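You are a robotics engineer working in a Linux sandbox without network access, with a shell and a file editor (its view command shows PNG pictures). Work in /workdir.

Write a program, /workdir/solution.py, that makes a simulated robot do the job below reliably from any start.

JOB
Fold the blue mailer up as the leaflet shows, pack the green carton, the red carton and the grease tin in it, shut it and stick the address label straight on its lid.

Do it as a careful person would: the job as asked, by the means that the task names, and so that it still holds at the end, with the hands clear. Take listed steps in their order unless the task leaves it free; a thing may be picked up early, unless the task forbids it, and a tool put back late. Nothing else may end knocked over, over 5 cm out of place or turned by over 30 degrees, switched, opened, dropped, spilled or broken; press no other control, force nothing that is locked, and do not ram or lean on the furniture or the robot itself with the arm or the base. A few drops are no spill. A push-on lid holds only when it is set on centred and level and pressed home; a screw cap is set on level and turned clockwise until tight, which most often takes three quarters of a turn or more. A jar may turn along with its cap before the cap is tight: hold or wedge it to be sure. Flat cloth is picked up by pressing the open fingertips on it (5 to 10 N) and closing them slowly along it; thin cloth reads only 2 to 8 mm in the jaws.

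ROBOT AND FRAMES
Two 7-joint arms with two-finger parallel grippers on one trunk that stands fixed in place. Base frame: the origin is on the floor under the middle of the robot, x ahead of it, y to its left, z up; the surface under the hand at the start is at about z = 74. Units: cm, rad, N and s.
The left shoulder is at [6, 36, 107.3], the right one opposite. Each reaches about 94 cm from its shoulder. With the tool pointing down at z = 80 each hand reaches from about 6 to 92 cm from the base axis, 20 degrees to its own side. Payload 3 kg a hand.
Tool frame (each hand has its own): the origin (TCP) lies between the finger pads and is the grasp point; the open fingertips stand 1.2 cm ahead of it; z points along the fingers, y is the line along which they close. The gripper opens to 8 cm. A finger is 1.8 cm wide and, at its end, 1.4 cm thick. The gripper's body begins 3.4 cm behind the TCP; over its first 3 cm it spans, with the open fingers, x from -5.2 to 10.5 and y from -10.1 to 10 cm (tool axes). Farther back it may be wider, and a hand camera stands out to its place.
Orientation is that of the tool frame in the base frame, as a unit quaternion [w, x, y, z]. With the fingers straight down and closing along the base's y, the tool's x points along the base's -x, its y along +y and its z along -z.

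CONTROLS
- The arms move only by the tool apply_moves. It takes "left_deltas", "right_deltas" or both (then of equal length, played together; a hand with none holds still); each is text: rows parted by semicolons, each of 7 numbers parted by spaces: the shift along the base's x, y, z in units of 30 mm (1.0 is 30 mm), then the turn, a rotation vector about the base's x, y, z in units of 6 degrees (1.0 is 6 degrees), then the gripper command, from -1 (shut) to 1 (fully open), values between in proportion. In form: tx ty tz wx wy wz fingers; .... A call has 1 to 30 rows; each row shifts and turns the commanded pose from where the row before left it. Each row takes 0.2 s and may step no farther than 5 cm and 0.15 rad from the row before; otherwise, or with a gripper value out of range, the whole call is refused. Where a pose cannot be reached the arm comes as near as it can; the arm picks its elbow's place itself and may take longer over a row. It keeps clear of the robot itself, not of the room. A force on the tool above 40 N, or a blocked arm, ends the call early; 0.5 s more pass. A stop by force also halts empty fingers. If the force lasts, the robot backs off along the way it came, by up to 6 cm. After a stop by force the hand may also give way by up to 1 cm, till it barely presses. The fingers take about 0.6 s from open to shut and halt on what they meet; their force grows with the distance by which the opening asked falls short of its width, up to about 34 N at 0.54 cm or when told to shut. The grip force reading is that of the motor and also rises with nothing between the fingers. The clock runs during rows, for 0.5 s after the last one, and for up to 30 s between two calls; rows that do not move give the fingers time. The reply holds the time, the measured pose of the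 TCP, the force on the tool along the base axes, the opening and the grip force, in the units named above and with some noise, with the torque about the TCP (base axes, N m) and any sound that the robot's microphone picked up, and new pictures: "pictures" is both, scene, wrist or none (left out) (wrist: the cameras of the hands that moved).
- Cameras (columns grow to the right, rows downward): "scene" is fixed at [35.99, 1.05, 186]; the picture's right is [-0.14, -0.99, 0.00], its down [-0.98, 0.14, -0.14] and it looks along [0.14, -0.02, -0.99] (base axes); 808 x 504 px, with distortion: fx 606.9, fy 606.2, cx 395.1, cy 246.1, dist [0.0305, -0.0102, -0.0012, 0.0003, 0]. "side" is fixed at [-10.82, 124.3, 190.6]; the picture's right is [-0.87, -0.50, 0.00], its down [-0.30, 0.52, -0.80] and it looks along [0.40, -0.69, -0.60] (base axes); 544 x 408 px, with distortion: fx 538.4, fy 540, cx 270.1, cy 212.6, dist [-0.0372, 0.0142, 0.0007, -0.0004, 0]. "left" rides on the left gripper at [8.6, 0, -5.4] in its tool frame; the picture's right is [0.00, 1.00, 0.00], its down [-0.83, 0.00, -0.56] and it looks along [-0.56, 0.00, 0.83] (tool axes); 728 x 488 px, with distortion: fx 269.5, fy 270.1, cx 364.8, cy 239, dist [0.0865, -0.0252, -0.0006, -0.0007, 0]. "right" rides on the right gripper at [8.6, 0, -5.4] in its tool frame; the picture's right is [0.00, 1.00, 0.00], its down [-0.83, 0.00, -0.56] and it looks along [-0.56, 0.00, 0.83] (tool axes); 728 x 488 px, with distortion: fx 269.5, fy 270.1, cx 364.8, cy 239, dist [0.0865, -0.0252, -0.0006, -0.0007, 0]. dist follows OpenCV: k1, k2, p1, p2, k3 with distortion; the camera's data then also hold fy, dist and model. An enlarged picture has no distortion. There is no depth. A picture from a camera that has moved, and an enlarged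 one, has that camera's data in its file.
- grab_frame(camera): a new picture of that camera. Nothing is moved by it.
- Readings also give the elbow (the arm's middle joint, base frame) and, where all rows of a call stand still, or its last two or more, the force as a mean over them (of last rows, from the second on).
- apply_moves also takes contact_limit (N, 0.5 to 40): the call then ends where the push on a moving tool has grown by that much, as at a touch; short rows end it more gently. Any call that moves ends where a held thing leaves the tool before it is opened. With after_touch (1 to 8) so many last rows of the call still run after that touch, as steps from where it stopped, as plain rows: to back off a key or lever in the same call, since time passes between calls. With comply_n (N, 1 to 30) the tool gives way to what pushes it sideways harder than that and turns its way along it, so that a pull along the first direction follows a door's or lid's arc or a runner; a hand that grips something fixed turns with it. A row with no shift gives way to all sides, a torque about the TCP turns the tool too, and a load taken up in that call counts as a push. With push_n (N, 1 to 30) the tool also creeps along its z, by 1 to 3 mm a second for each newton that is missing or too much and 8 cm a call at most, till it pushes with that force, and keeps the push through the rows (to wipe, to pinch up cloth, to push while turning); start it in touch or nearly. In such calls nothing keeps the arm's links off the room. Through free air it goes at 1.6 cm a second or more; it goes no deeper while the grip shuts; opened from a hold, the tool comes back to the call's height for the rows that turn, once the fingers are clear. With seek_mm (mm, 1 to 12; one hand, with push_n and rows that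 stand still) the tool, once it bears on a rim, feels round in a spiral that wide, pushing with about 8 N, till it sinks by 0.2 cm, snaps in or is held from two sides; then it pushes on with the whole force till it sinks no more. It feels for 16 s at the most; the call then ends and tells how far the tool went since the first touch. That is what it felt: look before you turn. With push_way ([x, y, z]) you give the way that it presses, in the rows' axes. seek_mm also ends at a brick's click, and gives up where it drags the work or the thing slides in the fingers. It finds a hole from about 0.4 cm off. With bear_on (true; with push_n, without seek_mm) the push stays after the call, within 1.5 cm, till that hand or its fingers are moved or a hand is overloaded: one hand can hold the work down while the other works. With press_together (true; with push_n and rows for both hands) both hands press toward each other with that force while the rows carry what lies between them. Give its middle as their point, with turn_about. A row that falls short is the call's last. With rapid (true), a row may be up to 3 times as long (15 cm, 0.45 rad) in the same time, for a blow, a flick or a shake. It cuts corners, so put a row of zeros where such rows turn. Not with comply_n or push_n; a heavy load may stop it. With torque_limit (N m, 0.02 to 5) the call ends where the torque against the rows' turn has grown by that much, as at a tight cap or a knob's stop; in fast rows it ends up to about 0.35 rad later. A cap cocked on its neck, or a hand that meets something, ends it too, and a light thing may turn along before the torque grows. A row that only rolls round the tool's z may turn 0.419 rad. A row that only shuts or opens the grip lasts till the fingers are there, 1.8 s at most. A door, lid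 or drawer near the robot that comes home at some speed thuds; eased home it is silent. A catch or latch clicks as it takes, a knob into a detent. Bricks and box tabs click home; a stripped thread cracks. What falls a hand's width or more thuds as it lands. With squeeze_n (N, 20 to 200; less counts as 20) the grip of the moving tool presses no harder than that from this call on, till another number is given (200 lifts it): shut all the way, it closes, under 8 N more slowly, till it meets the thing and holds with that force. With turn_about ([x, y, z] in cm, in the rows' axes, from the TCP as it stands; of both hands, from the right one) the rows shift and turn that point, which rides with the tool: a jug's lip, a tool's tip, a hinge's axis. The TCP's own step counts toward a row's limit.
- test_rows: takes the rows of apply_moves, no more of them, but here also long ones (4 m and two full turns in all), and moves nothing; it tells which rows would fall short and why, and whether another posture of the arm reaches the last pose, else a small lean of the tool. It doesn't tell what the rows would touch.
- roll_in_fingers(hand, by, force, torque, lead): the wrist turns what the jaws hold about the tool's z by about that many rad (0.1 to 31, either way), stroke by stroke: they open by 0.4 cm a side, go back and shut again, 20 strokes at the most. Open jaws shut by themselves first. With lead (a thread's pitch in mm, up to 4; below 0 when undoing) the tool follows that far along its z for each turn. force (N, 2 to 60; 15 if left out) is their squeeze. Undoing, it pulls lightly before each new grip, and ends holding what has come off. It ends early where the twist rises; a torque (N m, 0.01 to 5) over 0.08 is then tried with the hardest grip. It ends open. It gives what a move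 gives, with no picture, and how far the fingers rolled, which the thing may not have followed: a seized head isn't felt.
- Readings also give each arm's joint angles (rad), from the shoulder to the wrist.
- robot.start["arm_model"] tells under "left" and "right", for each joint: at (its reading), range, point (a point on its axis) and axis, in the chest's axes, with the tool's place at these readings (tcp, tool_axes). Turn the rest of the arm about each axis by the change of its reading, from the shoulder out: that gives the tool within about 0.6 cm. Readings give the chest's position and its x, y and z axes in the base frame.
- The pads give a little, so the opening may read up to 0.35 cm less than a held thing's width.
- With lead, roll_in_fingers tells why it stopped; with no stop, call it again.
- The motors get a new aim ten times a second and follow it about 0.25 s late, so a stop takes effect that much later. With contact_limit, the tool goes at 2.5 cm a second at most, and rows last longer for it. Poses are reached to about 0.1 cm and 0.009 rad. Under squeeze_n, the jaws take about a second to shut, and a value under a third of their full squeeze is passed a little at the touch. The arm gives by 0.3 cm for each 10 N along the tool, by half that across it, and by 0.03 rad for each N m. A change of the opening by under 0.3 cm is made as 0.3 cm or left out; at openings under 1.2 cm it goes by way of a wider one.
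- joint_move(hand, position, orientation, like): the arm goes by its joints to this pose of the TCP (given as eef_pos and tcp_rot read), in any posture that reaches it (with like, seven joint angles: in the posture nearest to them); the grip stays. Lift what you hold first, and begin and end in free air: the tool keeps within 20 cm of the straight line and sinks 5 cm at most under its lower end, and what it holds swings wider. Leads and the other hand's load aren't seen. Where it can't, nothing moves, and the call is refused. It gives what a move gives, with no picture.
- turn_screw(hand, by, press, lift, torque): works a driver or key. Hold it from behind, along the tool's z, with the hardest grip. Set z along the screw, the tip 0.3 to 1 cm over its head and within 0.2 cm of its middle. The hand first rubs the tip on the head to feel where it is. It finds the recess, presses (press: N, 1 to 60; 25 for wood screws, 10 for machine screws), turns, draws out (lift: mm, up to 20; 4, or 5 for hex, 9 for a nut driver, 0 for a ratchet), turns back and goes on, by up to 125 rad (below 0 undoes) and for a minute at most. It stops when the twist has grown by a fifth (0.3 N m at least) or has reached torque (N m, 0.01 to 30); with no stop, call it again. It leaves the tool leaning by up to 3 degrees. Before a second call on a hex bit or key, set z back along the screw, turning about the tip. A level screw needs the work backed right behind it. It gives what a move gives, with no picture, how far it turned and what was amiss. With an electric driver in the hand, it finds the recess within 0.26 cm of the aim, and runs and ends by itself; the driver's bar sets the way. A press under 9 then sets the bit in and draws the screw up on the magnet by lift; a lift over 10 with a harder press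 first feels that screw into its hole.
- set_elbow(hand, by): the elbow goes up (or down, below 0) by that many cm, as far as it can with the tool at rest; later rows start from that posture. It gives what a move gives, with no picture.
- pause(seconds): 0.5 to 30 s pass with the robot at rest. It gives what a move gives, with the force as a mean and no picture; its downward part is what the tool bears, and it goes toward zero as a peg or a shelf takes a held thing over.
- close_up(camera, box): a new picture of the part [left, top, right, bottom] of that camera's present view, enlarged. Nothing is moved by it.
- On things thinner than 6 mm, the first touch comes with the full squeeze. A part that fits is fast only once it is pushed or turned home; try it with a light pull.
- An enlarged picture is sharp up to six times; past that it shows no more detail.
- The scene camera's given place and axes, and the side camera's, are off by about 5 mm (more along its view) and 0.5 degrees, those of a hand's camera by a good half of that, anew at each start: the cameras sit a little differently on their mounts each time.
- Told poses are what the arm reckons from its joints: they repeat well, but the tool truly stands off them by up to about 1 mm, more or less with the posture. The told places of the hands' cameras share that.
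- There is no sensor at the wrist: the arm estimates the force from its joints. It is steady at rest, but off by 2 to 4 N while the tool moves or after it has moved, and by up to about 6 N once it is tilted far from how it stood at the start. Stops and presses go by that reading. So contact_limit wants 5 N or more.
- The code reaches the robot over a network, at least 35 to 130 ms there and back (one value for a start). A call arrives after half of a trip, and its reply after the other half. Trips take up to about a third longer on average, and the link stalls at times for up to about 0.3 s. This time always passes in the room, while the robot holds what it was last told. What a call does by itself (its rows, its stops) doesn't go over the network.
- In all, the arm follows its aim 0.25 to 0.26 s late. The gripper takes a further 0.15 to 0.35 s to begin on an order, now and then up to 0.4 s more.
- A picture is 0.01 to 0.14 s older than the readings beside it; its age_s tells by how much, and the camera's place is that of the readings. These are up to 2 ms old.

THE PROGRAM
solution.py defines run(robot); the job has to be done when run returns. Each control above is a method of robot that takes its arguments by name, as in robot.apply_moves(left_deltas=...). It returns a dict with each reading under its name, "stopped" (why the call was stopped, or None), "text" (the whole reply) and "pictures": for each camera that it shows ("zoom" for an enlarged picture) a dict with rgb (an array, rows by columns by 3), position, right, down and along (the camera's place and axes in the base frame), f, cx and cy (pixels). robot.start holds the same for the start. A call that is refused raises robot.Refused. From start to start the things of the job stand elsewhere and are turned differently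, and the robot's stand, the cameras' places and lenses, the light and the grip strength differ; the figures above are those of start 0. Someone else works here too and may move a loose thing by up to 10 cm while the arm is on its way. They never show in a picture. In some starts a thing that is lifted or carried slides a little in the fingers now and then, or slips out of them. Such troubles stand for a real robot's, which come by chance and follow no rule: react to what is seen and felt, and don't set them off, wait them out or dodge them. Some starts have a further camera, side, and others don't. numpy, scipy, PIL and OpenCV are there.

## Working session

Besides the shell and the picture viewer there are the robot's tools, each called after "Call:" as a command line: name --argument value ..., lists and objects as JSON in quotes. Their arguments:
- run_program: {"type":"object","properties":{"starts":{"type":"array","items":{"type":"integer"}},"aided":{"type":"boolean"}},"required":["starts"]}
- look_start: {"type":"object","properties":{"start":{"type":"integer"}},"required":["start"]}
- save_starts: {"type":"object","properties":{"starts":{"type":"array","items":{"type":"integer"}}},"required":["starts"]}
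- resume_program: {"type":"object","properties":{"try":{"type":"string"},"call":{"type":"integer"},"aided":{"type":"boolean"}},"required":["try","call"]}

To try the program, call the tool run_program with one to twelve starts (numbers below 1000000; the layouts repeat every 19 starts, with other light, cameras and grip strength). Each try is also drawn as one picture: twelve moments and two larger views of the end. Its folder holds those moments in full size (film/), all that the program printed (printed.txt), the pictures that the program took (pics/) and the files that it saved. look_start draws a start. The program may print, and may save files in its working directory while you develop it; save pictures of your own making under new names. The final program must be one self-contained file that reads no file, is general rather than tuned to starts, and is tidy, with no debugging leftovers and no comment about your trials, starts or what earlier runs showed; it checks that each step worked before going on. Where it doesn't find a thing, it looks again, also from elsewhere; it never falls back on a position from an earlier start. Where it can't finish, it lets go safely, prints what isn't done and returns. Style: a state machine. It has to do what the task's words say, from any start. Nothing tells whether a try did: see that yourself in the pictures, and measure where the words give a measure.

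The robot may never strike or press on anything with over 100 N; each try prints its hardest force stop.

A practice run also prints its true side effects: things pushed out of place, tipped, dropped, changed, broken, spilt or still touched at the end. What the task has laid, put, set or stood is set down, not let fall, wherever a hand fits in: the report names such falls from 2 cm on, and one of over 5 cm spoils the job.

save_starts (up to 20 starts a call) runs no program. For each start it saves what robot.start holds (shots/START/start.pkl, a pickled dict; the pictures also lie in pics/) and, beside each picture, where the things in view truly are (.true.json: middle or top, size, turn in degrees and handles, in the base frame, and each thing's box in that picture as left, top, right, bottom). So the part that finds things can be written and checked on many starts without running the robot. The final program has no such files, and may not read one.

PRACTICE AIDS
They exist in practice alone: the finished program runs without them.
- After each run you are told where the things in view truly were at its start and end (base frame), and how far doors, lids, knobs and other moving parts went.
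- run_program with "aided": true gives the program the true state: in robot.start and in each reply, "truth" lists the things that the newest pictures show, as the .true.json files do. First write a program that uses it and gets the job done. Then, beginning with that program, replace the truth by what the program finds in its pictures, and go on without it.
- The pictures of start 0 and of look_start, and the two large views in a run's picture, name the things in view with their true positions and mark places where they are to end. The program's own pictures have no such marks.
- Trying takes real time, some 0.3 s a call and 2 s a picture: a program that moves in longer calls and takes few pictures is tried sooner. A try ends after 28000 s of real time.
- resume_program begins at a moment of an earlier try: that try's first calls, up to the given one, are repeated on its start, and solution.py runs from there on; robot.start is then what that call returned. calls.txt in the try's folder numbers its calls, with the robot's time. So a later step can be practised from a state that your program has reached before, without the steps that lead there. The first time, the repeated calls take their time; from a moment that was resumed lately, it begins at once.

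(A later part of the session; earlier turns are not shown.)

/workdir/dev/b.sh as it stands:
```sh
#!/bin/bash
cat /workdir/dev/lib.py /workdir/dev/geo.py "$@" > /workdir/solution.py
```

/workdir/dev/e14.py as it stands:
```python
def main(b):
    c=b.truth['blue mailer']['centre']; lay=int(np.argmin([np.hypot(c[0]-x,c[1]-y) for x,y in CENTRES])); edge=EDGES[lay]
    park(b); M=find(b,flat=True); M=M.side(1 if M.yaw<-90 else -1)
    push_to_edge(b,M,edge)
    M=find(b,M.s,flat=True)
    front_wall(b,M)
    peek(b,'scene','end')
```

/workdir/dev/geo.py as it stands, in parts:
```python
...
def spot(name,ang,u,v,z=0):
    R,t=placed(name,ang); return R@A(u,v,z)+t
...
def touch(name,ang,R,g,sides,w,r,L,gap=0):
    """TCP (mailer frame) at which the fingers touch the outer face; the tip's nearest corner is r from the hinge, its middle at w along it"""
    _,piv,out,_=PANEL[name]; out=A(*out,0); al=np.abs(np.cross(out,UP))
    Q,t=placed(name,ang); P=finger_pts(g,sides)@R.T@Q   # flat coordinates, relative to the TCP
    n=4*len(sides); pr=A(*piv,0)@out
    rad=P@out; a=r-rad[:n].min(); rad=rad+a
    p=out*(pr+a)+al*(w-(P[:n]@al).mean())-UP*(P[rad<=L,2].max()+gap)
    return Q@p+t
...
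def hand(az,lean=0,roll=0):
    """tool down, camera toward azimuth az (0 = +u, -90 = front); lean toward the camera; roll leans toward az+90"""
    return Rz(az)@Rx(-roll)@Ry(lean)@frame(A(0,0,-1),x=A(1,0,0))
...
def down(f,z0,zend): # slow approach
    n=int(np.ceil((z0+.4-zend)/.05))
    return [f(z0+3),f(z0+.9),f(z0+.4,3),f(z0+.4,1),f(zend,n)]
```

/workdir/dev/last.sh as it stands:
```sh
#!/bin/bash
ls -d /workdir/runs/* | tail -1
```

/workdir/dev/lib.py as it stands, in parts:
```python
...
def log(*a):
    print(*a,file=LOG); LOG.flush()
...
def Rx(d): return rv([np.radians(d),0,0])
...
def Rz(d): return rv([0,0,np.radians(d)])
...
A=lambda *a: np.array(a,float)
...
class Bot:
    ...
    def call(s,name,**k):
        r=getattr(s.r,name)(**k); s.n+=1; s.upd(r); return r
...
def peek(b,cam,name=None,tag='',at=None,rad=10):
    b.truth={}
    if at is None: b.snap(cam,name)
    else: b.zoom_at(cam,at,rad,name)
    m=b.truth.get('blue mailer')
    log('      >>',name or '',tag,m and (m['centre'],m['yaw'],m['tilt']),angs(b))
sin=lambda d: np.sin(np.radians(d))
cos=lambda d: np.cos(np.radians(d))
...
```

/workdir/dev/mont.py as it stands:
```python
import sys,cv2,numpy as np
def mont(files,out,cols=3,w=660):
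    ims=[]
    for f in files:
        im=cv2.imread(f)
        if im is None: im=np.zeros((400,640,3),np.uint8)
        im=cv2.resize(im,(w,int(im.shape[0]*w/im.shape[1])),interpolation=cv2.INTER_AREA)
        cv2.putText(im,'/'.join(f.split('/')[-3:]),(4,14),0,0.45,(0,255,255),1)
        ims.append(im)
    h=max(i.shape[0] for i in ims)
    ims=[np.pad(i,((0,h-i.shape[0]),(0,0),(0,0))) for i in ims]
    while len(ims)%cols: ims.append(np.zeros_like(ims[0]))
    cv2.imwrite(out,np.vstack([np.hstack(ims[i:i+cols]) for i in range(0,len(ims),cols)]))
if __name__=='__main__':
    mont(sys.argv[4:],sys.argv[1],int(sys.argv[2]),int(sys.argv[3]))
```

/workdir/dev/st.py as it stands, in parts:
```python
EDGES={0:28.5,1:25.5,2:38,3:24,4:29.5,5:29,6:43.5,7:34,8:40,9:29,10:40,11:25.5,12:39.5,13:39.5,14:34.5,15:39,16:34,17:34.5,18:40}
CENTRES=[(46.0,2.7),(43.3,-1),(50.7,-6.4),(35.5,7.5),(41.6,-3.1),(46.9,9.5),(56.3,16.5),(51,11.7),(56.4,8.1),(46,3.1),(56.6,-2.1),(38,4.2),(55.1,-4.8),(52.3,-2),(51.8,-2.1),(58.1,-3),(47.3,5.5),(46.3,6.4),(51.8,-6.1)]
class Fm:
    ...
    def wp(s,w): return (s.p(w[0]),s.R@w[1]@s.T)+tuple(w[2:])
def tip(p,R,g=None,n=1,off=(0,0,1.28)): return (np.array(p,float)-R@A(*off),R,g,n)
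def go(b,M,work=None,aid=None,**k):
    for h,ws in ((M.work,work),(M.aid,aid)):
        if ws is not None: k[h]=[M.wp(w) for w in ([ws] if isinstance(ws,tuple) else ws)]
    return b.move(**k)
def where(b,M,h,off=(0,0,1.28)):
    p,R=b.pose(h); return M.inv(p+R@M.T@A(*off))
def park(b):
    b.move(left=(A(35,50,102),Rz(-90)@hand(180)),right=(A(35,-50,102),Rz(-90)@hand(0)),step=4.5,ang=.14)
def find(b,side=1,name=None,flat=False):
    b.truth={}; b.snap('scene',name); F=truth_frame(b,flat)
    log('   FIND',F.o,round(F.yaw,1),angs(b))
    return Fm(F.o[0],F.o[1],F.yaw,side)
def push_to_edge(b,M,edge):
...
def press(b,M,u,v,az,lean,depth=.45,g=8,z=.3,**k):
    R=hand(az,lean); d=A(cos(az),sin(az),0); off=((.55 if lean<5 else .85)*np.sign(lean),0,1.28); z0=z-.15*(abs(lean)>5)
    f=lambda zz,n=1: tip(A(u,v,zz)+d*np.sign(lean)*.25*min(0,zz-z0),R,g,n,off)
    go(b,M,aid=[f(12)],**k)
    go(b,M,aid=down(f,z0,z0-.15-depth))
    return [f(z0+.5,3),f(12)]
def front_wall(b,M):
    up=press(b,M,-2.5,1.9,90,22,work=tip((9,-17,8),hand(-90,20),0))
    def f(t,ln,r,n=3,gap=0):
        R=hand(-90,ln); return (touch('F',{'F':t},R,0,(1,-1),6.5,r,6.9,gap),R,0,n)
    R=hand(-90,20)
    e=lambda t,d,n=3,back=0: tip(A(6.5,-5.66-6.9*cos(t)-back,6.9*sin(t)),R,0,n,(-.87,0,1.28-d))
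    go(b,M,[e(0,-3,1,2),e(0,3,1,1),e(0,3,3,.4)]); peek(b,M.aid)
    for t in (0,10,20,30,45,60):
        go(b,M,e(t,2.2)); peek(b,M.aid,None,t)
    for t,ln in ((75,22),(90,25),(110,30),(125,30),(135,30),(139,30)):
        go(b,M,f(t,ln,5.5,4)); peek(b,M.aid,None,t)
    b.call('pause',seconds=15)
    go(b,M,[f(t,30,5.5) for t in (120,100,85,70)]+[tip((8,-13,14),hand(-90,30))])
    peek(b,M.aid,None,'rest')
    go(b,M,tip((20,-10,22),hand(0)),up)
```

Call:
run_program --starts '[0]' --aided true

```text
start 0: the program ran to its end; ended at 33 s after 10 calls; force stops 0; side effects: order box is still touched; picture: runs/040_start0/film.png
truly, at the start (base frame, cm): blue mailer middle [46.0, 2.7, 74.1], turned -73.0 degrees; green carton middle [63.1, 35.1, 75.6], turned -100.0 degrees; blue mailer inside top [46.3, 2.9, 74.3], turned -73.0 degrees; red carton middle [55.4, 36.4, 75.6], turned -100.0 degrees; grease tin middle [47.9, 37.7, 75.6], turned -100.0 degrees; address label middle [48.1, -36.6, 81.5], turned -85.0 degrees; order board middle [55.2, 36.4, 74.4], turned -100.0 degrees; blue mailer left inner wall middle [39.8, 22.6, 74.1], turned to 0.0 degrees (shut 90.0, open 0.0); blue mailer left wall top middle [40.9, 19.0, 74.1], turned to 0.0 degrees (shut 90.0, open 0.0); blue mailer left back ear middle [50.9, 16.9, 74.1], turned to 0.0 degrees (shut 90.0, open 0.0); blue mailer left outer wall middle [42.0, 15.4, 74.1], turned to -0.0 degrees (shut 90.0, open 0.0); blue mailer left lid wing middle [59.8, 18.9, 74.1], turned to 0.0 degrees (shut 90.0, open 0.0); blue mailer right back ear middle [58.1, -6.1, 74.1], turned to 0.0 degrees (shut 90.0, open 0.0); blue mailer right wall top middle [51.0, -13.6, 74.1], turned to 0.0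 degrees (shut 90.0, open 0.0); blue mailer right outer wall middle [49.9, -10.0, 74.1], turned to -0.0 degrees (shut 90.0, open 0.0); blue mailer right inner wall middle [52.2, -17.1, 74.1], turned to 0.0 degrees (shut 90.0, open 0.0)
truly, at the end (base frame, cm): blue mailer middle [39.3, 0.7, 74.1], turned -73.0 degrees; green carton middle [63.1, 35.1, 75.6], turned -100.0 degrees; blue mailer inside top [39.7, 0.8, 74.3], turned -73.0 degrees; red carton middle [55.4, 36.4, 75.6], turned -100.0 degrees; grease tin middle [47.9, 37.7, 75.6], turned -100.0 degrees; address label middle [48.1, -36.6, 81.5], turned -85.0 degrees; blue mailer left front ear middle [27.2, 9.5, 74.2], turned to 0.0 degrees (shut 90.0, open 0.0); blue mailer back wall middle [48.1, 3.4, 74.1], turned to 0.0 degrees (shut 90.0, open 0.0); blue mailer front wall middle [30.7, -2.0, 74.1], turned to 0.0 degrees (shut 90.0, open 0.0); blue mailer right outer wall middle [43.3, -12.0, 74.1], turned to 0.0 degrees (shut 90.0, open 0.0); blue mailer right back ear middle [51.5, -8.1, 74.1], turned to 0.0 degrees (shut 90.0, open 0.0); blue mailer right front ear middle [34.3, -13.4, 74.1], turned to 0.0 degrees (shut 90.0, open 0.0); blue mailer right wall top middle [44.4, -15.6, 74.2], turned to -0.0 degrees (shut 90.0, open 0.0); blue mailer left outer wall middle [35.4, 13.4, 74.1], turned to 0.0 degrees (shut 90.0, open 0.0); blue mailer left back ear middle [44.4, 14.8, 74.2], turned to 0.0 degrees (shut 90.0, open 0.0); blue mailer lid middle [56.6, 6.0, 74.2], turned to -0.0 degrees (shut 90.0, open 0.0)
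truly, parts that move: blue mailer left inner wall turns from 90 (shut) to 0 (open) degrees: 0 at the start, 0 to 0 on the way, 0 at the end; blue mailer left wall top turns from 90 (shut) to 0 (open) degrees: 0 at the start, 0 to 0 on the way, 0 at the end; blue mailer left back ear turns from 90 (shut) to 0 (open) degrees: 0 at the start, 0 to 0 on the way, 0 at the end; blue mailer left outer wall turns from 90 (shut) to 0 (open) degrees: -0 at the start, -0 to -0 on the way, 0 at the end; blue mailer left lid wing turns from 90 (shut) to 0 (open) degrees: 0 at the start, 0 to 0 on the way, 0 at the end; blue mailer right back ear turns from 90 (shut) to 0 (open) degrees: 0 at the start, 0 to 0 on the way, 0 at the end; blue mailer right wall top turns from 90 (shut) to 0 (open) degrees: 0 at the start, 0 to 0 on the way, -0 at the end; blue mailer right outer wall turns from 90 (shut) to 0 (open) degrees: -0 at the start, -0 to -0 on the way, 0 at the end
```

```bash
cd /workdir; cut -c1-180 $(dev/last.sh)/log.txt
```

```text
#1 t=3.8 | l err [-0.04 -0.02  0.01] 0.004 F [-0.7, 0.3, -1.3] o 7.99 g 0.0 | r err [0.06 0.   0.08] 0.003 F [0.5, -0.1, 1.0] o 7.99 g 0.0 
   FIND [45.96  2.73 74.  ] -72.7 
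need 7.056454753831411
#3 t=8.4 | l err [-0.   -0.01 -0.06] 0.002 F [-1.2, -0.1, -0.7] o 0.00 g 23.8 | r err [-0.03  0.03  0.03] 0.002 F [0.7, 1.0, 0.1] o 0.00 g 24.8 
#4 t=12.8 | l err [ 0.02 -0.05  0.09] 0.002 F [-0.8, -0.8, 3.0] o 0.00 g 24.0 | r err [ 0.   -0.03  0.15] 0.002 F [-0.6, 0.1, 2.4] o 0.00 g 24.7 
[np.float64(0.010002560832269303), np.float64(0.07000256083227158)]
#5 t=19.0 | l err [0.03 0.04 0.01] 0.002 F [-0.6, 0.5, -1.2] o 0.00 g 23.5 | r err [-0.02 -0.03 -0.01] 0.000 F [1.8, -0.7, 0.6] o 0.00 g 24.7 
   FIND [39.34  0.69 74.  ] -72.8 
#7 t=24.9 | l err [ 0.02  0.02 -0.01] 0.006 F [1.3, 1.3, -1.2] o 0.00 g 23.8 | r err [ 0.01  0.01 -0.05] 0.001 F [-0.1, -0.7, -0.2] o 7.99 g 0.1 
#8 t=31.1 | r err [0.16 0.04 0.75] 0.005 F [-2.8, -4.0, 17.7] o 7.99 g 0.1 
#9 t=33.3 | l err [-1.56 -0.48  1.87] 0.004 F [0.6, 0.5, 0.2] o 0.00 g 24.4  nd out of reach, approached as far as the arm can: row 6 (row 6: the arm would meet the robot's body; s
HALT
      >> halt  ([39.3, 0.7, 74.1], -73.0, 0) 
```

```bash
cd /workdir; ls $(dev/last.sh)/film; python3 dev/mont.py v/m1.png 2 1500 $(dev/last.sh)/halt.png $(ls $(dev/last.sh)/film/* | tail -1)
```

```text
00_0s.png
01_4s.png
02_4s.png
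03_13s.png
04_19s.png
05_19s.png
06_19s.png
07_25s.png
08_31s.png
09_33s.png
10_33s.png
11_33s.png
```

View /workdir/v/m1.png

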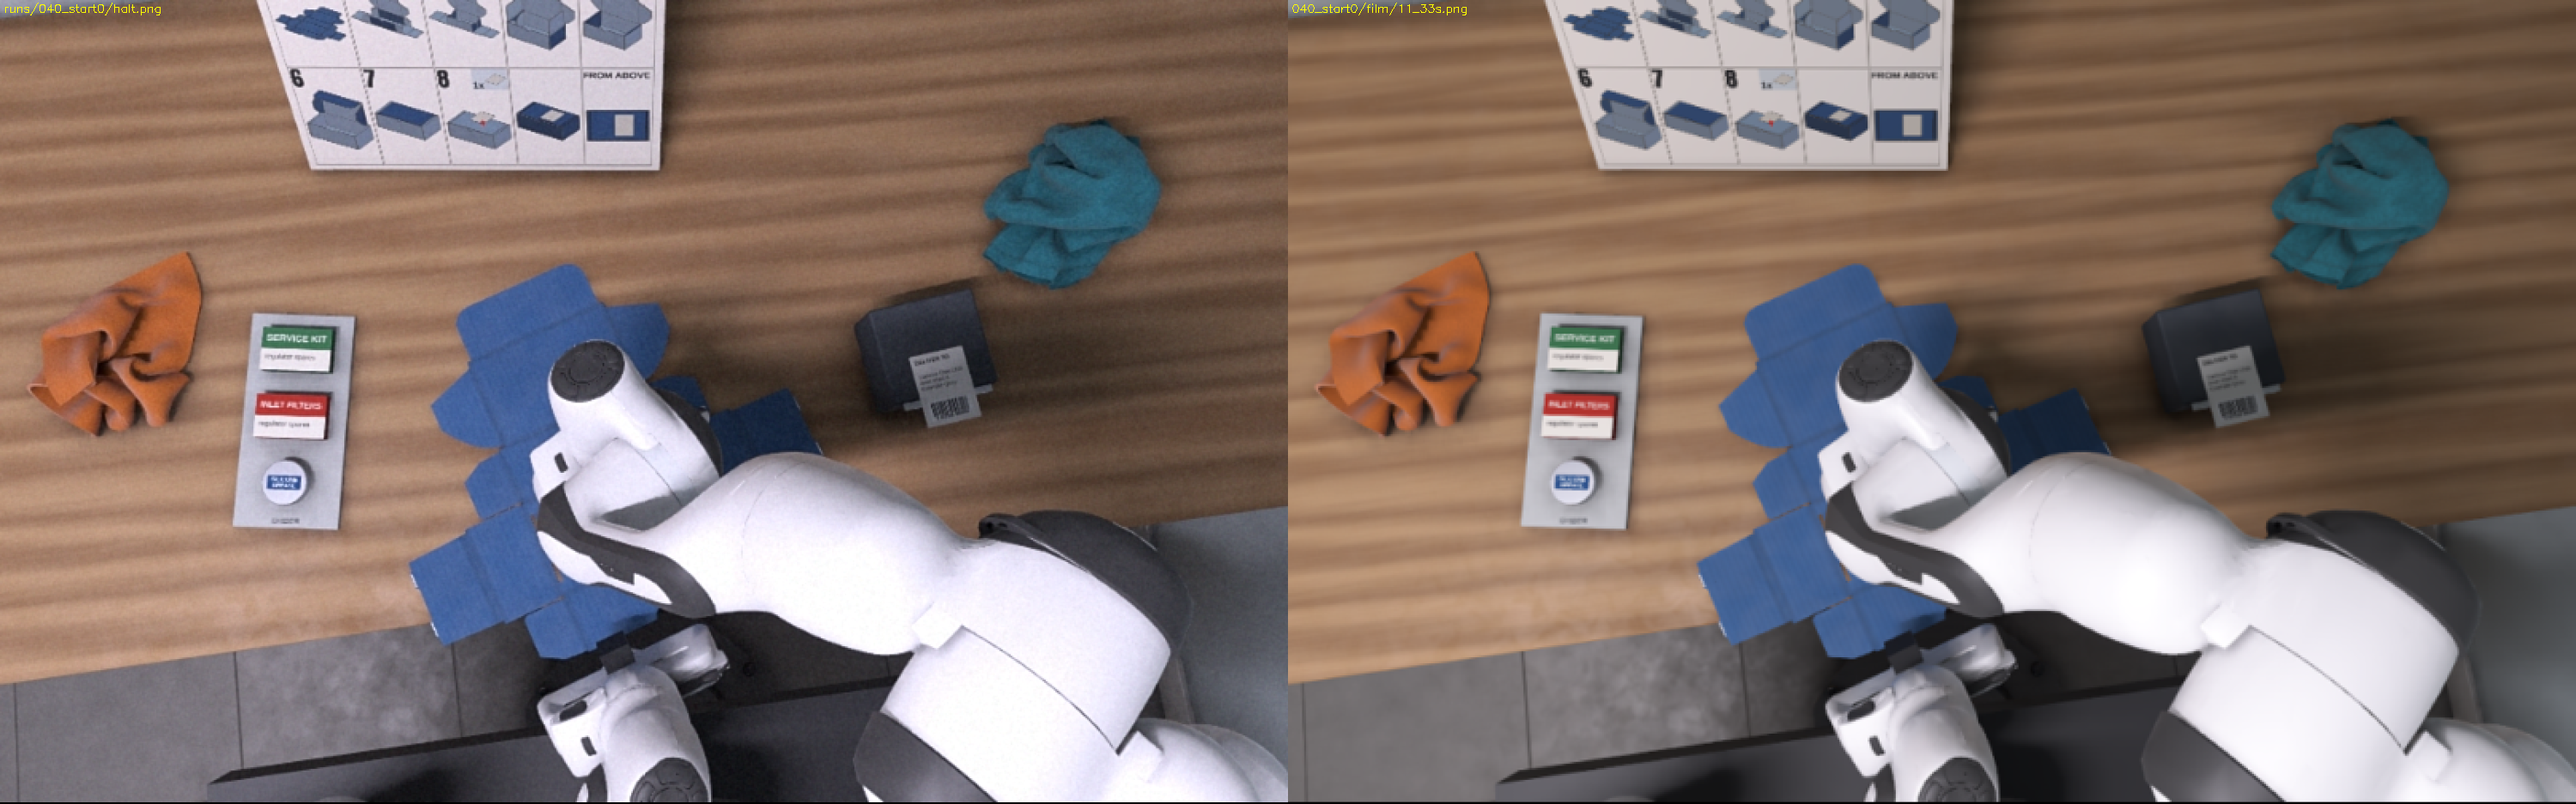

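```bash
cd /workdir; cat > dev/e17.py <<'EOF'
import re
def rows_to(b,h,wps):
    p0,R0=b.cmd[h]; rows=[]
    for w in wps:
        p,R=w[0],w[1]; a=Rot.from_matrix(R@R0.T).as_rotvec()
        rows.append(' '.join('%.4f'%x for x in list((p-p0)/3)+list(np.degrees(a)/6)+[w[2]/4-1])); p0,R0=p,R
    return ';'.join(rows)
def main(b):
    park(b)
    for side in (1,-1):
      M=Fm(0,0,-90,side)
      go(b,M,tip((15,35,20),hand(0),0))
      for x in (21,25,30):
        for az,ln,ro in ((-90,0,0),(-90,12,0),(-90,20,0),(-45,25,0),(0,0,0),(0,0,-12),(0,25,0),(90,-20,0),(-135,25,0)):
            out=[]
            for u in (-15,-10,-5,0,5,10,15):
                R=hand(az,ln,ro); zs=np.arange(16,-3.1,-1)
                r=b.call('test_rows',**{M.work+'_deltas':rows_to(b,M.work,[M.wp(tip((u,x+8,17),R,0))]+[M.wp(tip((u,x,z),R,0)) for z in zs])})
                m=re.search(r'\(row (\d+): ([^;]*)',r['text'])
                out.append('%4s'%(('%d%s'%(18-int(m.group(1)),'b' if 'body' in m.group(2) else 'o' if 'other' in m.group(2) else 'j')) if m else '-'))
            log(side,x,str((az,ln,ro)).ljust(14),*out)
      park(b)
EOF
dev/b.sh dev/st.py dev/e17.py
```

```text
(no output)
```

Call:
run_program --starts '[8]' --aided true

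```text
start 8: the program ran to its end; ended at 36 s after 383 calls; force stops 0; side effects: none; picture: runs/041_start8/film.png
truly, at the start (base frame, cm): blue mailer middle [56.4, 8.1, 74.1], turned -94.0 degrees; green carton middle [58.7, 38.4, 75.6], turned -177.0 degrees; blue mailer inside top [56.8, 8.0, 74.3], turned -94.0 degrees; red carton middle [58.3, 46.2, 75.6], turned -177.0 degrees; grease tin middle [57.9, 53.8, 75.6], turned -177.0 degrees; address label middle [64.0, -29.9, 81.5], turned -85.0 degrees; blue mailer right wall top middle [55.2, -9.0, 74.1], turned to 0.0 degrees (shut 90.0, open 0.0); blue mailer left inner wall middle [58.0, 28.8, 74.1], turned to 0.0 degrees (shut 90.0, open 0.0); blue mailer right outer wall middle [55.5, -5.2, 74.1], turned to -0.0 degrees (shut 90.0, open 0.0); blue mailer right front ear middle [46.6, -3.2, 74.1], turned to -0.0 degrees (shut 90.0, open 0.0); blue mailer right inner wall middle [54.9, -12.7, 74.1], turned to 0.0 degrees (shut 90.0, open 0.0); blue mailer left front ear middle [48.4, 20.7, 74.1], turned to -0.0 degrees (shut 90.0, open 0.0); blue mailer left wall top middle [57.7, 25.1, 74.1], turned to 0.0 degrees (shut 90.0, open 0.0); blue mailer left outer wall middle [57.4, 21.3, 74.1], turned to -0.0 degrees (shut 90.0, open 0.0); order board middle [58.3, 46.4, 74.4], turned -177.0 degrees; blue mailer right back ear middle [64.5, -4.6, 74.1], turned to 0.0 degrees (shut 90.0, open 0.0)
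truly, at the end (base frame, cm): blue mailer middle [56.4, 8.1, 74.1], turned -94.0 degrees; green carton middle [58.7, 38.4, 75.6], turned -177.0 degrees; blue mailer inside top [56.8, 8.0, 74.3], turned -94.0 degrees; red carton middle [58.3, 46.2, 75.6], turned -177.0 degrees; grease tin middle [57.9, 53.8, 75.6], turned -177.0 degrees; address label middle [64.0, -29.9, 81.5], turned -85.0 degrees; order board middle [58.3, 46.4, 74.4], turned -177.0 degrees; blue mailer left inner wall middle [58.0, 28.8, 74.1], turned to 0.0 degrees (shut 90.0, open 0.0); blue mailer left front ear middle [48.4, 20.7, 74.1], turned to -0.0 degrees (shut 90.0, open 0.0); blue mailer left wall top middle [57.7, 25.1, 74.1], turned to 0.0 degrees (shut 90.0, open 0.0)
truly, parts that move: blue mailer right wall top turns from 90 (shut) to 0 (open) degrees: 0 at the start, 0 to 0 on the way, 0 at the end; blue mailer left inner wall turns from 90 (shut) to 0 (open) degrees: 0 at the start, 0 to 0 on the way, 0 at the end; blue mailer right outer wall turns from 90 (shut) to 0 (open) degrees: -0 at the start, -0 to -0 on the way, -0 at the end; blue mailer right front ear turns from 90 (shut) to 0 (open) degrees: -0 at the start, -0 to -0 on the way, -0 at the end; blue mailer right inner wall turns from 90 (shut) to 0 (open) degrees: 0 at the start, 0 to 0 on the way, 0 at the end; blue mailer left front ear turns from 90 (shut) to 0 (open) degrees: -0 at the start, -0 to -0 on the way, -0 at the end; blue mailer left wall top turns from 90 (shut) to 0 (open) degrees: 0 at the start, 0 to 0 on the way, 0 at the end; blue mailer left outer wall turns from 90 (shut) to 0 (open) degrees: -0 at the start, -0 to -0 on the way, -0 at the end
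```

```bash
cd /workdir; grep -v '^#' $(dev/last.sh)/log.txt | cut -c1-600
```

```text
1 21 (-90, 0, 0)       -    -    -    -    -    -    -
1 21 (-90, 12, 0)      -    -    -    -    -    -  16j
1 21 (-90, 20, 0)    -3b  -3b  -3b  -3b  -3b  -3b  16j
1 21 (-45, 25, 0)    -2b  -2b  -2b  -2b  -2b  16j  17j
1 21 (0, 0, 0)         -    -    -    -    -    -    -
1 21 (0, 0, -12)     -3b  -3b  -3b  -3b  -3b  -3b  16j
1 21 (0, 25, 0)        -    -    -    -    -  16j  16j
1 21 (90, -20, 0)      -    -    -    -    -    -  16j
1 21 (-135, 25, 0)   16o  -2b  -2b  -2b  -2b  -2b  -2b
1 25 (-90, 0, 0)       -    -    -    -    -    -    -
1 25 (-90, 12, 0)      -    -    -    -    -    -  14j
1 25 (-90, 20, 0)    -3b  -3b  -3b  -3b  -3b  -3b  16j
1 25 (-45, 25, 0)    -2b  -2b  -2b  -1j  -2b  16j  16j
1 25 (0, 0, 0)         -    -    -    -    -    -    -
1 25 (0, 0, -12)     -3b  -3b  -3b  -3b  -3b  -3b  16j
1 25 (0, 25, 0)        -    -    -    -    -    -  16j
1 25 (90, -20, 0)      -    -    -    -    -    -  16j
1 25 (-135, 25, 0)   -2b  -2b  -2b  -2b  -2b  -2b  -2b
1 30 (-90, 0, 0)       -    -    -    -    -    -    -
1 30 (-90, 12, 0)      -    -    -    -    -    -    -
1 30 (-90, 20, 0)      -    -    -    -    -    -    -
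1 30 (-45, 25, 0)      -    -    -    -    -    -  16j
1 30 (0, 0, 0)         -    -    -    -    -    -    -
1 30 (0, 0, -12)       -    -    -    -    -    -    -
1 30 (0, 25, 0)        -    -    -    -    -    -    -
1 30 (90, -20, 0)      -    -    -    -    -    -    -
1 30 (-135, 25, 0)     -    -    -    -    -    -    -
-1 21 (-90, 0, 0)       -    -    -    -    -    -    -
-1 21 (-90, 12, 0)      -    -    -    -    -    -  16j
-1 21 (-90, 20, 0)    -3b  -3b  -3b  -3b  -3b  -3b  16j
-1 21 (-45, 25, 0)    -2b  -2b  -2b  -2b  -2b  16j  17j
-1 21 (0, 0, 0)         -    -    -    -    -    -    -
-1 21 (0, 0, -12)     -3b  -3b  -3b  -3b  -3b  -3b  16j
-1 21 (0, 25, 0)        -    -    -    -    -  16j  16j
-1 21 (90, -20, 0)      -    -    -    -    -    -  16j
-1 21 (-135, 25, 0)   13o  -2b  -2b  -2b  -2b  -2b  -2b
-1 25 (-90, 0, 0)       -    -    -    -    -    -    -
-1 25 (-90, 12, 0)      -    -    -    -    -    -  14j
-1 25 (-90, 20, 0)    -3b  -3b  -3b  -3b  -3b  -3b  16j
-1 25 (-45, 25, 0)    -2b  -2b  -2b  -1j  -2b  16j  16j
-1 25 (0, 0, 0)         -    -    -    -    -    -    -
-1 25 (0, 0, -12)     -3b  -3b  -3b  -3b  -3b  -3b  14j
-1 25 (0, 25, 0)        -    -    -    -    -    -  16j
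-1 25 (90, -20, 0)      -    -    -    -    -    -  16j
-1 25 (-135, 25, 0)   -2b  -2b  -2b  -2b  -2b  -2b  -2b
-1 30 (-90, 0, 0)       -    -    -    -    -    -    -
-1 30 (-90, 12, 0)      -    -    -    -    -    -    -
-1 30 (-90, 20, 0)      -    -    -    -    -    -    -
-1 30 (-45, 25, 0)      -    -    -    -    -    -  16j
-1 30 (0, 0, 0)         -    -    -    -    -    -    -
-1 30 (0, 0, -12)       -    -    -    -    -    -    -
-1 30 (0, 25, 0)        -    -    -    -    -    -    -
-1 30 (90, -20, 0)      -    -    -    -    -    -    -
-1 30 (-135, 25, 0)     -    -    -    -    -    -    -
```

```bash
cd /workdir; python3 - <<'EOF'
s=open('dev/st.py').read()
s=s.replace("""    R=hand(-90,20)
""","""    R=hand(-90,17)
""").replace("[e(0,-3,1,2),e(0,3,1,1),e(0,3,3,.4)]","[e(0,-3,1,2),e(0,1.9,2,1),e(0,1.9,2,.3)]").replace("for t in (0,10,20,30,45,60):\n        go(b,M,e(t,2.2))","for t in (8,20,30,45,60):\n        go(b,M,e(t,1.5,4))").replace("tip((9,-17,8),hand(-90,20),0)","tip((6.5,-16,6),hand(-90,17),0)")
open('dev/st.py','w').write(s)
EOF
dev/b.sh dev/st.py dev/e14.py
```

```text
(no output)
```

Call:
run_program --starts '[0]' --aided true

```text
start 0: the program ran to its end; ended at 65 s after 35 calls; force stops 0; side effects: order box is still touched; picture: runs/042_start0/film.png
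truly, at the start (base frame, cm): blue mailer middle [46.0, 2.7, 74.1], turned -73.0 degrees; green carton middle [63.1, 35.1, 75.6], turned -100.0 degrees; blue mailer inside top [46.3, 2.9, 74.3], turned -73.0 degrees; red carton middle [55.4, 36.4, 75.6], turned -100.0 degrees; grease tin middle [47.9, 37.7, 75.6], turned -100.0 degrees; address label middle [48.1, -36.6, 81.5], turned -85.0 degrees; order board middle [55.2, 36.4, 74.4], turned -100.0 degrees; blue mailer left inner wall middle [39.8, 22.6, 74.1], turned to 0.0 degrees (shut 90.0, open 0.0); blue mailer left wall top middle [40.9, 19.0, 74.1], turned to 0.0 degrees (shut 90.0, open 0.0); blue mailer left back ear middle [50.9, 16.9, 74.1], turned to 0.0 degrees (shut 90.0, open 0.0); blue mailer left outer wall middle [42.0, 15.4, 74.1], turned to -0.0 degrees (shut 90.0, open 0.0); blue mailer left lid wing middle [59.8, 18.9, 74.1], turned to 0.0 degrees (shut 90.0, open 0.0); blue mailer right back ear middle [58.1, -6.1, 74.1], turned to 0.0 degrees (shut 90.0, open 0.0); blue mailer right wall top middle [51.0, -13.6, 74.1], turned to 0.0 degrees (shut 90.0, open 0.0); blue mailer right outer wall middle [49.9, -10.0, 74.1], turned to -0.0 degrees (shut 90.0, open 0.0); blue mailer right inner wall middle [52.2, -17.1, 74.1], turned to 0.0 degrees (shut 90.0, open 0.0)
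truly, at the end (base frame, cm): blue mailer middle [39.6, 0.7, 74.1], turned -73.0 degrees; green carton middle [63.1, 35.1, 75.6], turned -100.0 degrees; blue mailer inside top [40.0, 0.9, 74.3], turned -73.0 degrees; red carton middle [55.4, 36.4, 75.6], turned -100.0 degrees; grease tin middle [47.9, 37.7, 75.6], turned -100.0 degrees; address label middle [48.1, -36.6, 81.5], turned -85.0 degrees; blue mailer back wall middle [48.3, 3.4, 74.1], turned to 0.0 degrees (shut 90.0, open 0.0); blue mailer front wall middle [33.7, -1.0, 77.5], turned to 80.7 degrees (shut 90.0, open 0.0); blue mailer right outer wall middle [43.4, -12.0, 74.2], turned to 0.0 degrees (shut 90.0, open 0.0); blue mailer left front ear middle [30.1, 10.4, 77.4], turned to -1.3 degrees (shut 90.0, open 0.0); blue mailer right back ear middle [51.6, -8.2, 74.2], turned to 0.0 degrees (shut 90.0, open 0.0); blue mailer right front ear middle [37.1, -12.6, 77.4], turned to -1.3 degrees (shut 90.0, open 0.0); blue mailer right wall top middle [44.5, -15.6, 74.2], turned to -0.0 degrees (shut 90.0, open 0.0); blue mailer left outer wall middle [35.7, 13.5, 74.1], turned to 0.0 degrees (shut 90.0, open 0.0); blue mailer left back ear middle [44.7, 14.8, 74.2], turned to 0.0 degrees (shut 90.0, open 0.0); blue mailer lid middle [56.9, 6.0, 74.2], turned to -0.0 degrees (shut 90.0, open 0.0)
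truly, parts that move: blue mailer left inner wall turns from 90 (shut) to 0 (open) degrees: 0 at the start, 0 to 0.1 on the way, 0.1 at the end; blue mailer left wall top turns from 90 (shut) to 0 (open) degrees: 0 at the start, 0 to 0 on the way, -0 at the end; blue mailer left back ear turns from 90 (shut) to 0 (open) degrees: 0 at the start, 0 to 0 on the way, 0 at the end; blue mailer left outer wall turns from 90 (shut) to 0 (open) degrees: -0 at the start, -0 to -0 on the way, 0 at the end; blue mailer left lid wing turns from 90 (shut) to 0 (open) degrees: 0 at the start, 0 to 0 on the way, 0 at the end; blue mailer right back ear turns from 90 (shut) to 0 (open) degrees: 0 at the start, 0 to 0 on the way, 0 at the end; blue mailer right wall top turns from 90 (shut) to 0 (open) degrees: 0 at the start, 0 to 0 on the way, -0 at the end; blue mailer right outer wall turns from 90 (shut) to 0 (open) degrees: -0 at the start, -0 to 0.1 on the way, 0 at the end
```

```bash
cd /workdir; cut -c1-180 $(dev/last.sh)/log.txt | tail -n +9
```

```text
#7 t=21.4 | l err [-0.05 -0.03  0.  ] 0.005 F [0.4, 1.8, -1.4] o 0.00 g 24.2 | r err [-0.03 -0.01 -0.03] 0.004 F [0.3, -0.6, 0.2] o 7.99 g 0.0 
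#8 t=27.6 | r err [0.09 0.08 0.75] 0.007 F [-3.3, -3.0, 18.9] o 7.99 g 0.1 
#9 t=29.4 | l err [-0.02 -0.02 -0.01] 0.003 F [-2.1, -0.5, -0.9] o 0.00 g 24.4 
      >>   ([39.4, 0.7, 74.1], -73.0, 0) 
#11 t=30.8 | l err [-0.11 -0.05 -0.02] 0.004 F [-3.0, 0.1, -3.9] o 0.00 g 24.6 
      >>  8 ([39.4, 0.7, 74.1], -73.0, 0) F=5.4
#13 t=32.3 | l err [-0.12  0.01 -0.08] 0.001 F [-5.5, 1.7, -5.5] o 0.00 g 23.2 
      >>  20 ([39.5, 0.7, 74.1], -73.0, 0) F=16.4
#15 t=33.8 | l err [-0.16  0.   -0.07] 0.001 F [-6.8, 0.1, -4.1] o 0.00 g 24.3 
      >>  30 ([39.5, 0.7, 74.1], -73.0, 0) F=26
#17 t=35.2 | l err [-0.23 -0.04  0.  ] 0.003 F [-9.2, -0.1, -0.8] o 0.00 g 23.5 
      >>  45 ([39.6, 0.7, 74.1], -73.0, 0) F=41.1
#19 t=36.7 | l err [-0.13 -0.1   0.  ] 0.005 F [-4.0, -1.3, -3.3] o 0.00 g 24.1 
      >>  60 ([39.6, 0.7, 74.1], -73.0, 0) F=57.6
#21 t=38.2 | l err [-0.12 -0.05  0.08] 0.006 F [-4.1, 0.2, -2.3] o 0.00 g 23.7 
      >>  75 ([39.6, 0.7, 74.1], -73.0, 0) F=72
#23 t=39.7 | l err [-0.11 -0.05  0.04] 0.006 F [-4.1, -0.1, -2.1] o 0.00 g 23.8 
      >>  90 ([39.6, 0.7, 74.1], -73.0, 0) F=87.5
#25 t=41.2 | l err [-0.09 -0.03  0.06] 0.003 F [-2.9, 0.8, -2.1] o 0.00 g 24.2 
      >>  110 ([39.6, 0.7, 74.1], -73.0, 0) F=108.3
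#27 t=42.6 | l err [-0.09 -0.08  0.  ] 0.004 F [-4.7, -1.6, -1.5] o 0.00 g 24.1 
      >>  125 ([39.6, 0.7, 74.1], -73.0, 0) F=123.1
#29 t=44.1 | l err [-0.12 -0.04  0.03] 0.003 F [-3.3, 0.4, 0.1] o 0.00 g 24.2 
      >>  135 ([39.6, 0.7, 74.1], -73.0, 0) F=132.6
#31 t=45.8 | l err [-0.14 -0.06  0.12] 0.003 F [-3.7, -1.9, 0.3] o 0.00 g 23.3 
      >>  139 ([39.6, 0.7, 74.1], -73.0, 0) F=135.7 LF=-2.2 RF=-2.2
#34 t=65.3 | l err [ 1.56 -0.13 -3.03] 0.003 F [0.1, 0.6, -2.8] o 0.00 g 24.0  f reach, approached as far as the arm can: row 15 (row 15: joint 1 at its end (1 is at the shoulder);
HALT
      >> halt  ([39.6, 0.7, 74.1], -73.0, 0) F=80.7 LF=-1.3 RF=-1.3
```

```bash
cd /workdir; python3 - <<'EOF'
s=open('dev/st.py').read()
a=s.index("def front_wall"); s=s[:a]+'''def front_wall(b,M):
    up=press(b,M,-2.5,1.9,90,22,work=tip((6.5,-16,6),hand(-90,17),0))
    def f(t,ln,r,n=3,gap=0):
        R=hand(-90,ln); return (touch('F',{'F':t},R,0,(1,-1),6.5,r,6.9,gap),R,0,n)
    R=hand(-90,17)
    e=lambda t,d,n=3,back=0: tip(A(6.5,-5.66-6.9*cos(t)-back,6.9*sin(t)),R,0,n,(-.87,0,1.28-d))
    go(b,M,[e(0,-3,1,2),e(0,1.9,2,1),e(0,1.9,2,.3),e(8,1.7,4),e(20,1.45,3),e(30,1.25),e(45,1.0)]); peek(b,M.aid)
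    go(b,M,[e(60,1.2)]+[f(t,ln,5.5,3) for t,ln in ((75,22),(90,25),(110,30),(125,30),(135,30),(139,30))]); peek(b,M.aid)
    b.call('pause',seconds=15)
    go(b,M,[f(t,ln,5.5,2) for t,ln in ((120,30),(100,25),(85,20),(70,15))]+[tip((8,-10,12),hand(-90,5))])
    go(b,M,tip((16,-5,18),hand(-45)),up)
    peek(b,M.aid,None,'rest')
def grip_pose(F,lean=25,u=-6.0,r=5.5):
    R=Rx(90-F)@hand(180,lean)
    return spot('F',{'F':F},u,-5.66-r,.15),R
def grip_front(b,M,F,lean=25,u=-6.0,**k):
    p,R=grip_pose(F,lean,u)
    go(b,M,aid=[(p+A(0,0,9),R,4)],**k)
    go(b,M,aid=[(p+A(0,0,3),R,4),(p,R,4,3),(p,R,0,5)])
    return p,R
def carry(b,M,N,p,R):
    go(b,M,aid=(p+A(0,0,3.5),R,0,4))
    go(b,N,aid=[(p+A(0,0,3.5),R,0),(p+A(0,0,.5),R,0,3),(p,R,0,4)],step=2,ang=.06)
def let_go(b,M,p,R,**k):
    go(b,M,aid=[(p,R,3.5,5),(p+A(0,0,9),R,3.5)],**k)
def back_wall(b,M):
    up=press(b,M,2,-.3,-90,10,work=tip((14,22,10),hand(-19.5),0))
    R=hand(-19.5); nrm=Rz(-19.5)@A(0,1,0); P=A(11,22.12,0); off=(0,1.45,1.28); H0=A(0,5.66,0)
    f=lambda c,t,z,n=1: tip(H0+A(0,0,z)+Rx(t)@(P-c*nrm-H0),R,0,n,off)
    go(b,M,down(lambda z,n=1:f(-.7,0,z,n),0,-.15))
    z0=where(b,M,M.work,off)[2]+.06; log(z0)
    go(b,M,[f(-.7,0,z0,2),f(-.1,0,z0,3),f(.35,0,z0,9)]); peek(b,M.work)
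    for t in (2,5,10,17,25,32):
        go(b,M,f(.35+t*.006,t,z0,4)); peek(b,M.work,None,t)
    b.call('pause',seconds=5)
    go(b,M,[f(.45,20,z0,4),f(.4,15,z0,3),f(-1.5,12,z0,3),tip((19,21,8),hand(0),0)]); peek(b,'scene','rest1','rest')
    return up
EOF_
'''.replace('EOF_\n','')
open('dev/st.py','w').write(s)
EOF
cat > dev/e14.py <<'EOF'
def main(b):
    c=b.truth['blue mailer']['centre']; lay=int(np.argmin([np.hypot(c[0]-x,c[1]-y) for x,y in CENTRES])); edge=EDGES[lay]
    park(b); M=find(b,flat=True); M=M.side(1 if M.yaw<-90 else -1); y0=M.o[1]
    push_to_edge(b,M,edge)
    M=find(b,M.s,flat=True)
    front_wall(b,M)
    park(b); M=find(b,1)
    p,R=grip_front(b,M,81,10,-3.5)
    N=Fm(max(48,edge+9),y0,-90); carry(b,M,N,p,R); let_go(b,N,p,R)
    M=find(b,1 if y0<5 else -1)
    back_wall(b,M)
    peek(b,'scene','end')
EOF
dev/b.sh dev/st.py dev/e14.py
```

```text
(no output)
```

Call:
run_program --starts '[0]' --aided true

```text
start 0: the program ran to its end; ended at 116 s after 45 calls; force stops 0; side effects: order box is still touched; picture: runs/043_start0/film.png
truly, at the start (base frame, cm): blue mailer middle [46.0, 2.7, 74.1], turned -73.0 degrees; green carton middle [63.1, 35.1, 75.6], turned -100.0 degrees; blue mailer inside top [46.3, 2.9, 74.3], turned -73.0 degrees; red carton middle [55.4, 36.4, 75.6], turned -100.0 degrees; grease tin middle [47.9, 37.7, 75.6], turned -100.0 degrees; address label middle [48.1, -36.6, 81.5], turned -85.0 degrees; order board middle [55.2, 36.4, 74.4], turned -100.0 degrees; blue mailer left inner wall middle [39.8, 22.6, 74.1], turned to 0.0 degrees (shut 90.0, open 0.0); blue mailer left wall top middle [40.9, 19.0, 74.1], turned to 0.0 degrees (shut 90.0, open 0.0); blue mailer left back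 ear middle [50.9, 16.9, 74.1], turned to 0.0 degrees (shut 90.0, open 0.0); blue mailer left outer wall middle [42.0, 15.4, 74.1], turned to -0.0 degrees (shut 90.0, open 0.0); blue mailer left lid wing middle [59.8, 18.9, 74.1], turned to 0.0 degrees (shut 90.0, open 0.0); blue mailer right back ear middle [58.1, -6.1, 74.1], turned to 0.0 degrees (shut 90.0, open 0.0); blue mailer right wall top middle [51.0, -13.6, 74.1], turned to 0.0 degrees (shut 90.0, open 0.0); blue mailer right outer wall middle [49.9, -10.0, 74.1], turned to -0.0 degrees (shut 90.0, open 0.0); blue mailer right inner wall middle [52.2, -17.1, 74.1], turned to 0.0 degrees (shut 90.0, open 0.0)
truly, at the end (base frame, cm): blue mailer middle [48.1, 2.7, 74.1], turned -90.0 degrees; green carton middle [63.1, 35.1, 75.6], turned -100.0 degrees; blue mailer inside top [48.5, 2.7, 74.3], turned -90.0 degrees; red carton middle [55.4, 36.4, 75.6], turned -100.0 degrees; grease tin middle [47.9, 37.7, 75.6], turned -100.0 degrees; address label middle [48.1, -36.6, 81.5], turned -85.0 degrees; blue mailer front wall middle [41.9, 2.7, 77.5], turned to 80.9 degrees (shut 90.0, open 0.0); blue mailer back wall middle [57.2, 2.7, 74.5], turned to 6.3 degrees (shut 90.0, open 0.0); blue mailer right lid wing middle [66.0, -8.6, 75.5], turned to 1.3 degrees (shut 90.0, open 0.0); blue mailer right outer wall middle [48.1, -10.6, 74.2], turned to 0.0 degrees (shut 90.0, open 0.0); blue mailer right front ear middle [41.8, -9.3, 77.4], turned to -1.1 degrees (shut 90.0, open 0.0); blue mailer right back ear middle [57.0, -9.3, 74.5], turned to 0.0 degrees (shut 90.0, open 0.0); blue mailer right wall top middle [48.1, -14.4, 74.2], turned to -0.0 degrees (shut 90.0, open 0.0); blue mailer left outer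 wall middle [48.1, 16.0, 74.2], turned to 0.0 degrees (shut 90.0, open 0.0); blue mailer left front ear middle [41.8, 14.7, 77.4], turned to -1.1 degrees (shut 90.0, open 0.0); blue mailer left back ear middle [57.0, 14.7, 74.5], turned to 0.0 degrees (shut 90.0, open 0.0)
truly, parts that move: blue mailer left inner wall turns from 90 (shut) to 0 (open) degrees: 0 at the start, 0 to 0 on the way, 0 at the end; blue mailer left wall top turns from 90 (shut) to 0 (open) degrees: 0 at the start, 0 to 0 on the way, -0 at the end; blue mailer left back ear turns from 90 (shut) to 0 (open) degrees: 0 at the start, 0 to 0 on the way, 0 at the end; blue mailer left outer wall turns from 90 (shut) to 0 (open) degrees: -0 at the start, -0 to -0 on the way, 0 at the end; blue mailer left lid wing turns from 90 (shut) to 0 (open) degrees: 0 at the start, 0 to 0 on the way, 0 at the end; blue mailer right back ear turns from 90 (shut) to 0 (open) degrees: 0 at the start, 0 to 0 on the way, 0 at the end; blue mailer right wall top turns from 90 (shut) to 0 (open) degrees: 0 at the start, 0 to 0 on the way, -0 at the end; blue mailer right outer wall turns from 90 (shut) to 0 (open) degrees: -0 at the start, -0 to 0.1 on the way, 0 at the end
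```

```bash
cd /workdir; cut -c1-180 $(dev/last.sh)/log.txt | tail -n +9
```

```text
#7 t=22.7 | l err [-0.02 -0.01  0.  ] 0.005 F [0.3, 1.2, -1.2] o 0.00 g 26.3 | r err [0.08 0.02 0.01] 0.002 F [0.4, -1.2, 1.4] o 7.99 g 0.1 
#8 t=28.9 | r err [0.19 0.09 0.75] 0.007 F [-2.7, -3.4, 18.3] o 7.99 g 0.0 
#9 t=33.3 | l err [-0.05 -0.01  0.01] 0.006 F [-1.8, 1.0, -4.2] o 0.00 g 26.5 
      >>   ([39.5, 0.7, 74.1], -73.0, 0) F=43.7
#11 t=38.2 | l err [-0.15 -0.08  0.09] 0.003 F [-5.7, -0.4, -0.2] o 0.00 g 27.0 
      >>   ([39.5, 0.7, 74.1], -73.0, 0) F=136.4 LF=-3.1 RF=-3.1
#14 t=56.6 | l err [-0.07 -0.03  0.02] 0.002 F [1.0, 0.3, -2.7] o 0.00 g 27.3 
#15 t=59.5 | l err [ 0.04  0.   -0.05] 0.003 F [-0.1, 0.2, -0.8] o 0.00 g 26.7 | r err [0.05 0.01 0.  ] 0.005 F [-0.2, 0.2, -0.6] o 7.99 g 0.0 
      >>  rest ([39.5, 0.7, 74.1], -73.0, 0) F=81.2 LF=-1.1 RF=-1.1
#17 t=63.1 | l err [-0.02  0.04  0.01] 0.004 F [0.2, -0.4, -0.5] o 0.00 g 26.5 | r err [ 0.02  0.05 -0.06] 0.005 F [0.4, 0.0, 1.0] o 7.99 g 0.1 
   FIND [39.5  0.7 74. ] -73.0 RF=-1.1
#19 t=67.4 | l err [-0.05 -0.06  0.04] 0.006 F [-0.7, 1.0, -0.9] o 4.00 g 0.1 
#20 t=70.7 | l err [-0.06  0.02 -0.04] 0.004 F [0.3, 0.3, -2.4] o 0.29 g 34.0 
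#21 t=72.1 | l err [-0.04  0.02 -0.07] 0.003 F [0.4, 0.3, -2.9] o 0.29 g 34.0 
#22 t=75.3 | l err [ 0.05 -0.02 -0.01] 0.005 F [0.4, -0.7, 0.6] o 0.29 g 34.2 
#23 t=77.9 | l err [ 0.03 -0.01  0.  ] 0.004 F [0.4, -0.4, -2.3] o 3.47 g 0.1 
   FIND [48.02  2.72 74.  ] -90.0 F=80.9 LF=-1.1 RF=-1.1
#25 t=83.1 | l err [ 0.02 -0.05  0.  ] 0.005 F [-0.9, 1.4, -0.7] o 7.99 g 0.0 | r err [ 0.03 -0.03  0.01] 0.003 F [0.9, 0.1, 0.4] o 0.00 g 22.5 
#26 t=89.3 | l err [-0.09 -0.1   0.68] 0.007 F [-4.8, 4.2, 16.8] o 7.97 g 0.1 
#27 t=93.7 | r err [-0.01 -0.07  0.18] 0.003 F [1.8, -1.1, -0.6] o 0.00 g 22.5 
0.08832626124941839
#28 t=97.1 | r err [ 0.16 -0.16  0.08] 0.006 F [5.5, -2.2, -1.5] o 0.00 g 21.9 
      >>   ([48.1, 2.7, 74.1], -90.0, 0) F=80.9 RF=-1.1
#30 t=98.6 | r err [ 0.18 -0.14  0.1 ] 0.006 F [5.7, -1.6, -1.8] o 0.00 g 21.8 
      >>  2 ([48.1, 2.7, 74.1], -90.0, 0) B=1.4 F=80.9 lid=0.9 RF=-1.1 Rw=0.8
#32 t=100.1 | r err [ 0.15 -0.14  0.06] 0.006 F [5.3, -0.4, -1.2] o 0.00 g 22.6 
      >>  5 ([48.1, 2.7, 74.1], -90.0, 0) B=3.2 F=80.9 lid=2.3 RF=-1.1 Rw=2
#34 t=101.6 | r err [ 0.15 -0.16  0.1 ] 0.006 F [5.6, -1.2, -0.9] o 0.00 g 21.5 
      >>  10 ([48.1, 2.7, 74.1], -90.0, 0) B=6.5 F=80.9 lid=4.9 RF=-1.1 Rw=4.1
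#36 t=103.1 | r err [ 0.16 -0.17  0.11] 0.006 F [5.5, -0.8, -1.0] o 0.00 g 21.3 
      >>  17 ([48.1, 2.7, 74.1], -90.0, 0) B=10.8 F=80.9 lid=8.8 RF=-1.1 Rw=6.9
#38 t=104.5 | r err [ 0.18 -0.18  0.1 ] 0.006 F [5.4, -0.7, -0.9] o 0.00 g 21.2 
      >>  25 ([48.1, 2.7, 74.1], -90.0, 0) B=16.4 F=80.9 lid=11.9 RF=-1.1 Rw=9.1
#40 t=106.0 | r err [ 0.15 -0.2   0.17] 0.006 F [3.9, -1.7, -0.3] o 0.00 g 22.0 
      >>  32 ([48.1, 2.7, 74.1], -90.0, 0) B=22.6 F=80.9 lid=13.1 RF=-1.1 Rw=9.7
#43 t=115.6 | r err [ 0.03 -0.08 -0.09] 0.003 F [0.8, -0.8, -0.5] o 0.00 g 22.0 
      >> rest1 rest ([48.1, 2.7, 74.1], -90.0, 0) B=6.3 F=80.9 LF=-1.1 RF=-1.1 Rw=1.3
      >> end  ([48.1, 2.7, 74.1], -90.0, 0) B=6.3 F=80.9 LF=-1.1 RF=-1.1 Rw=1.3
```

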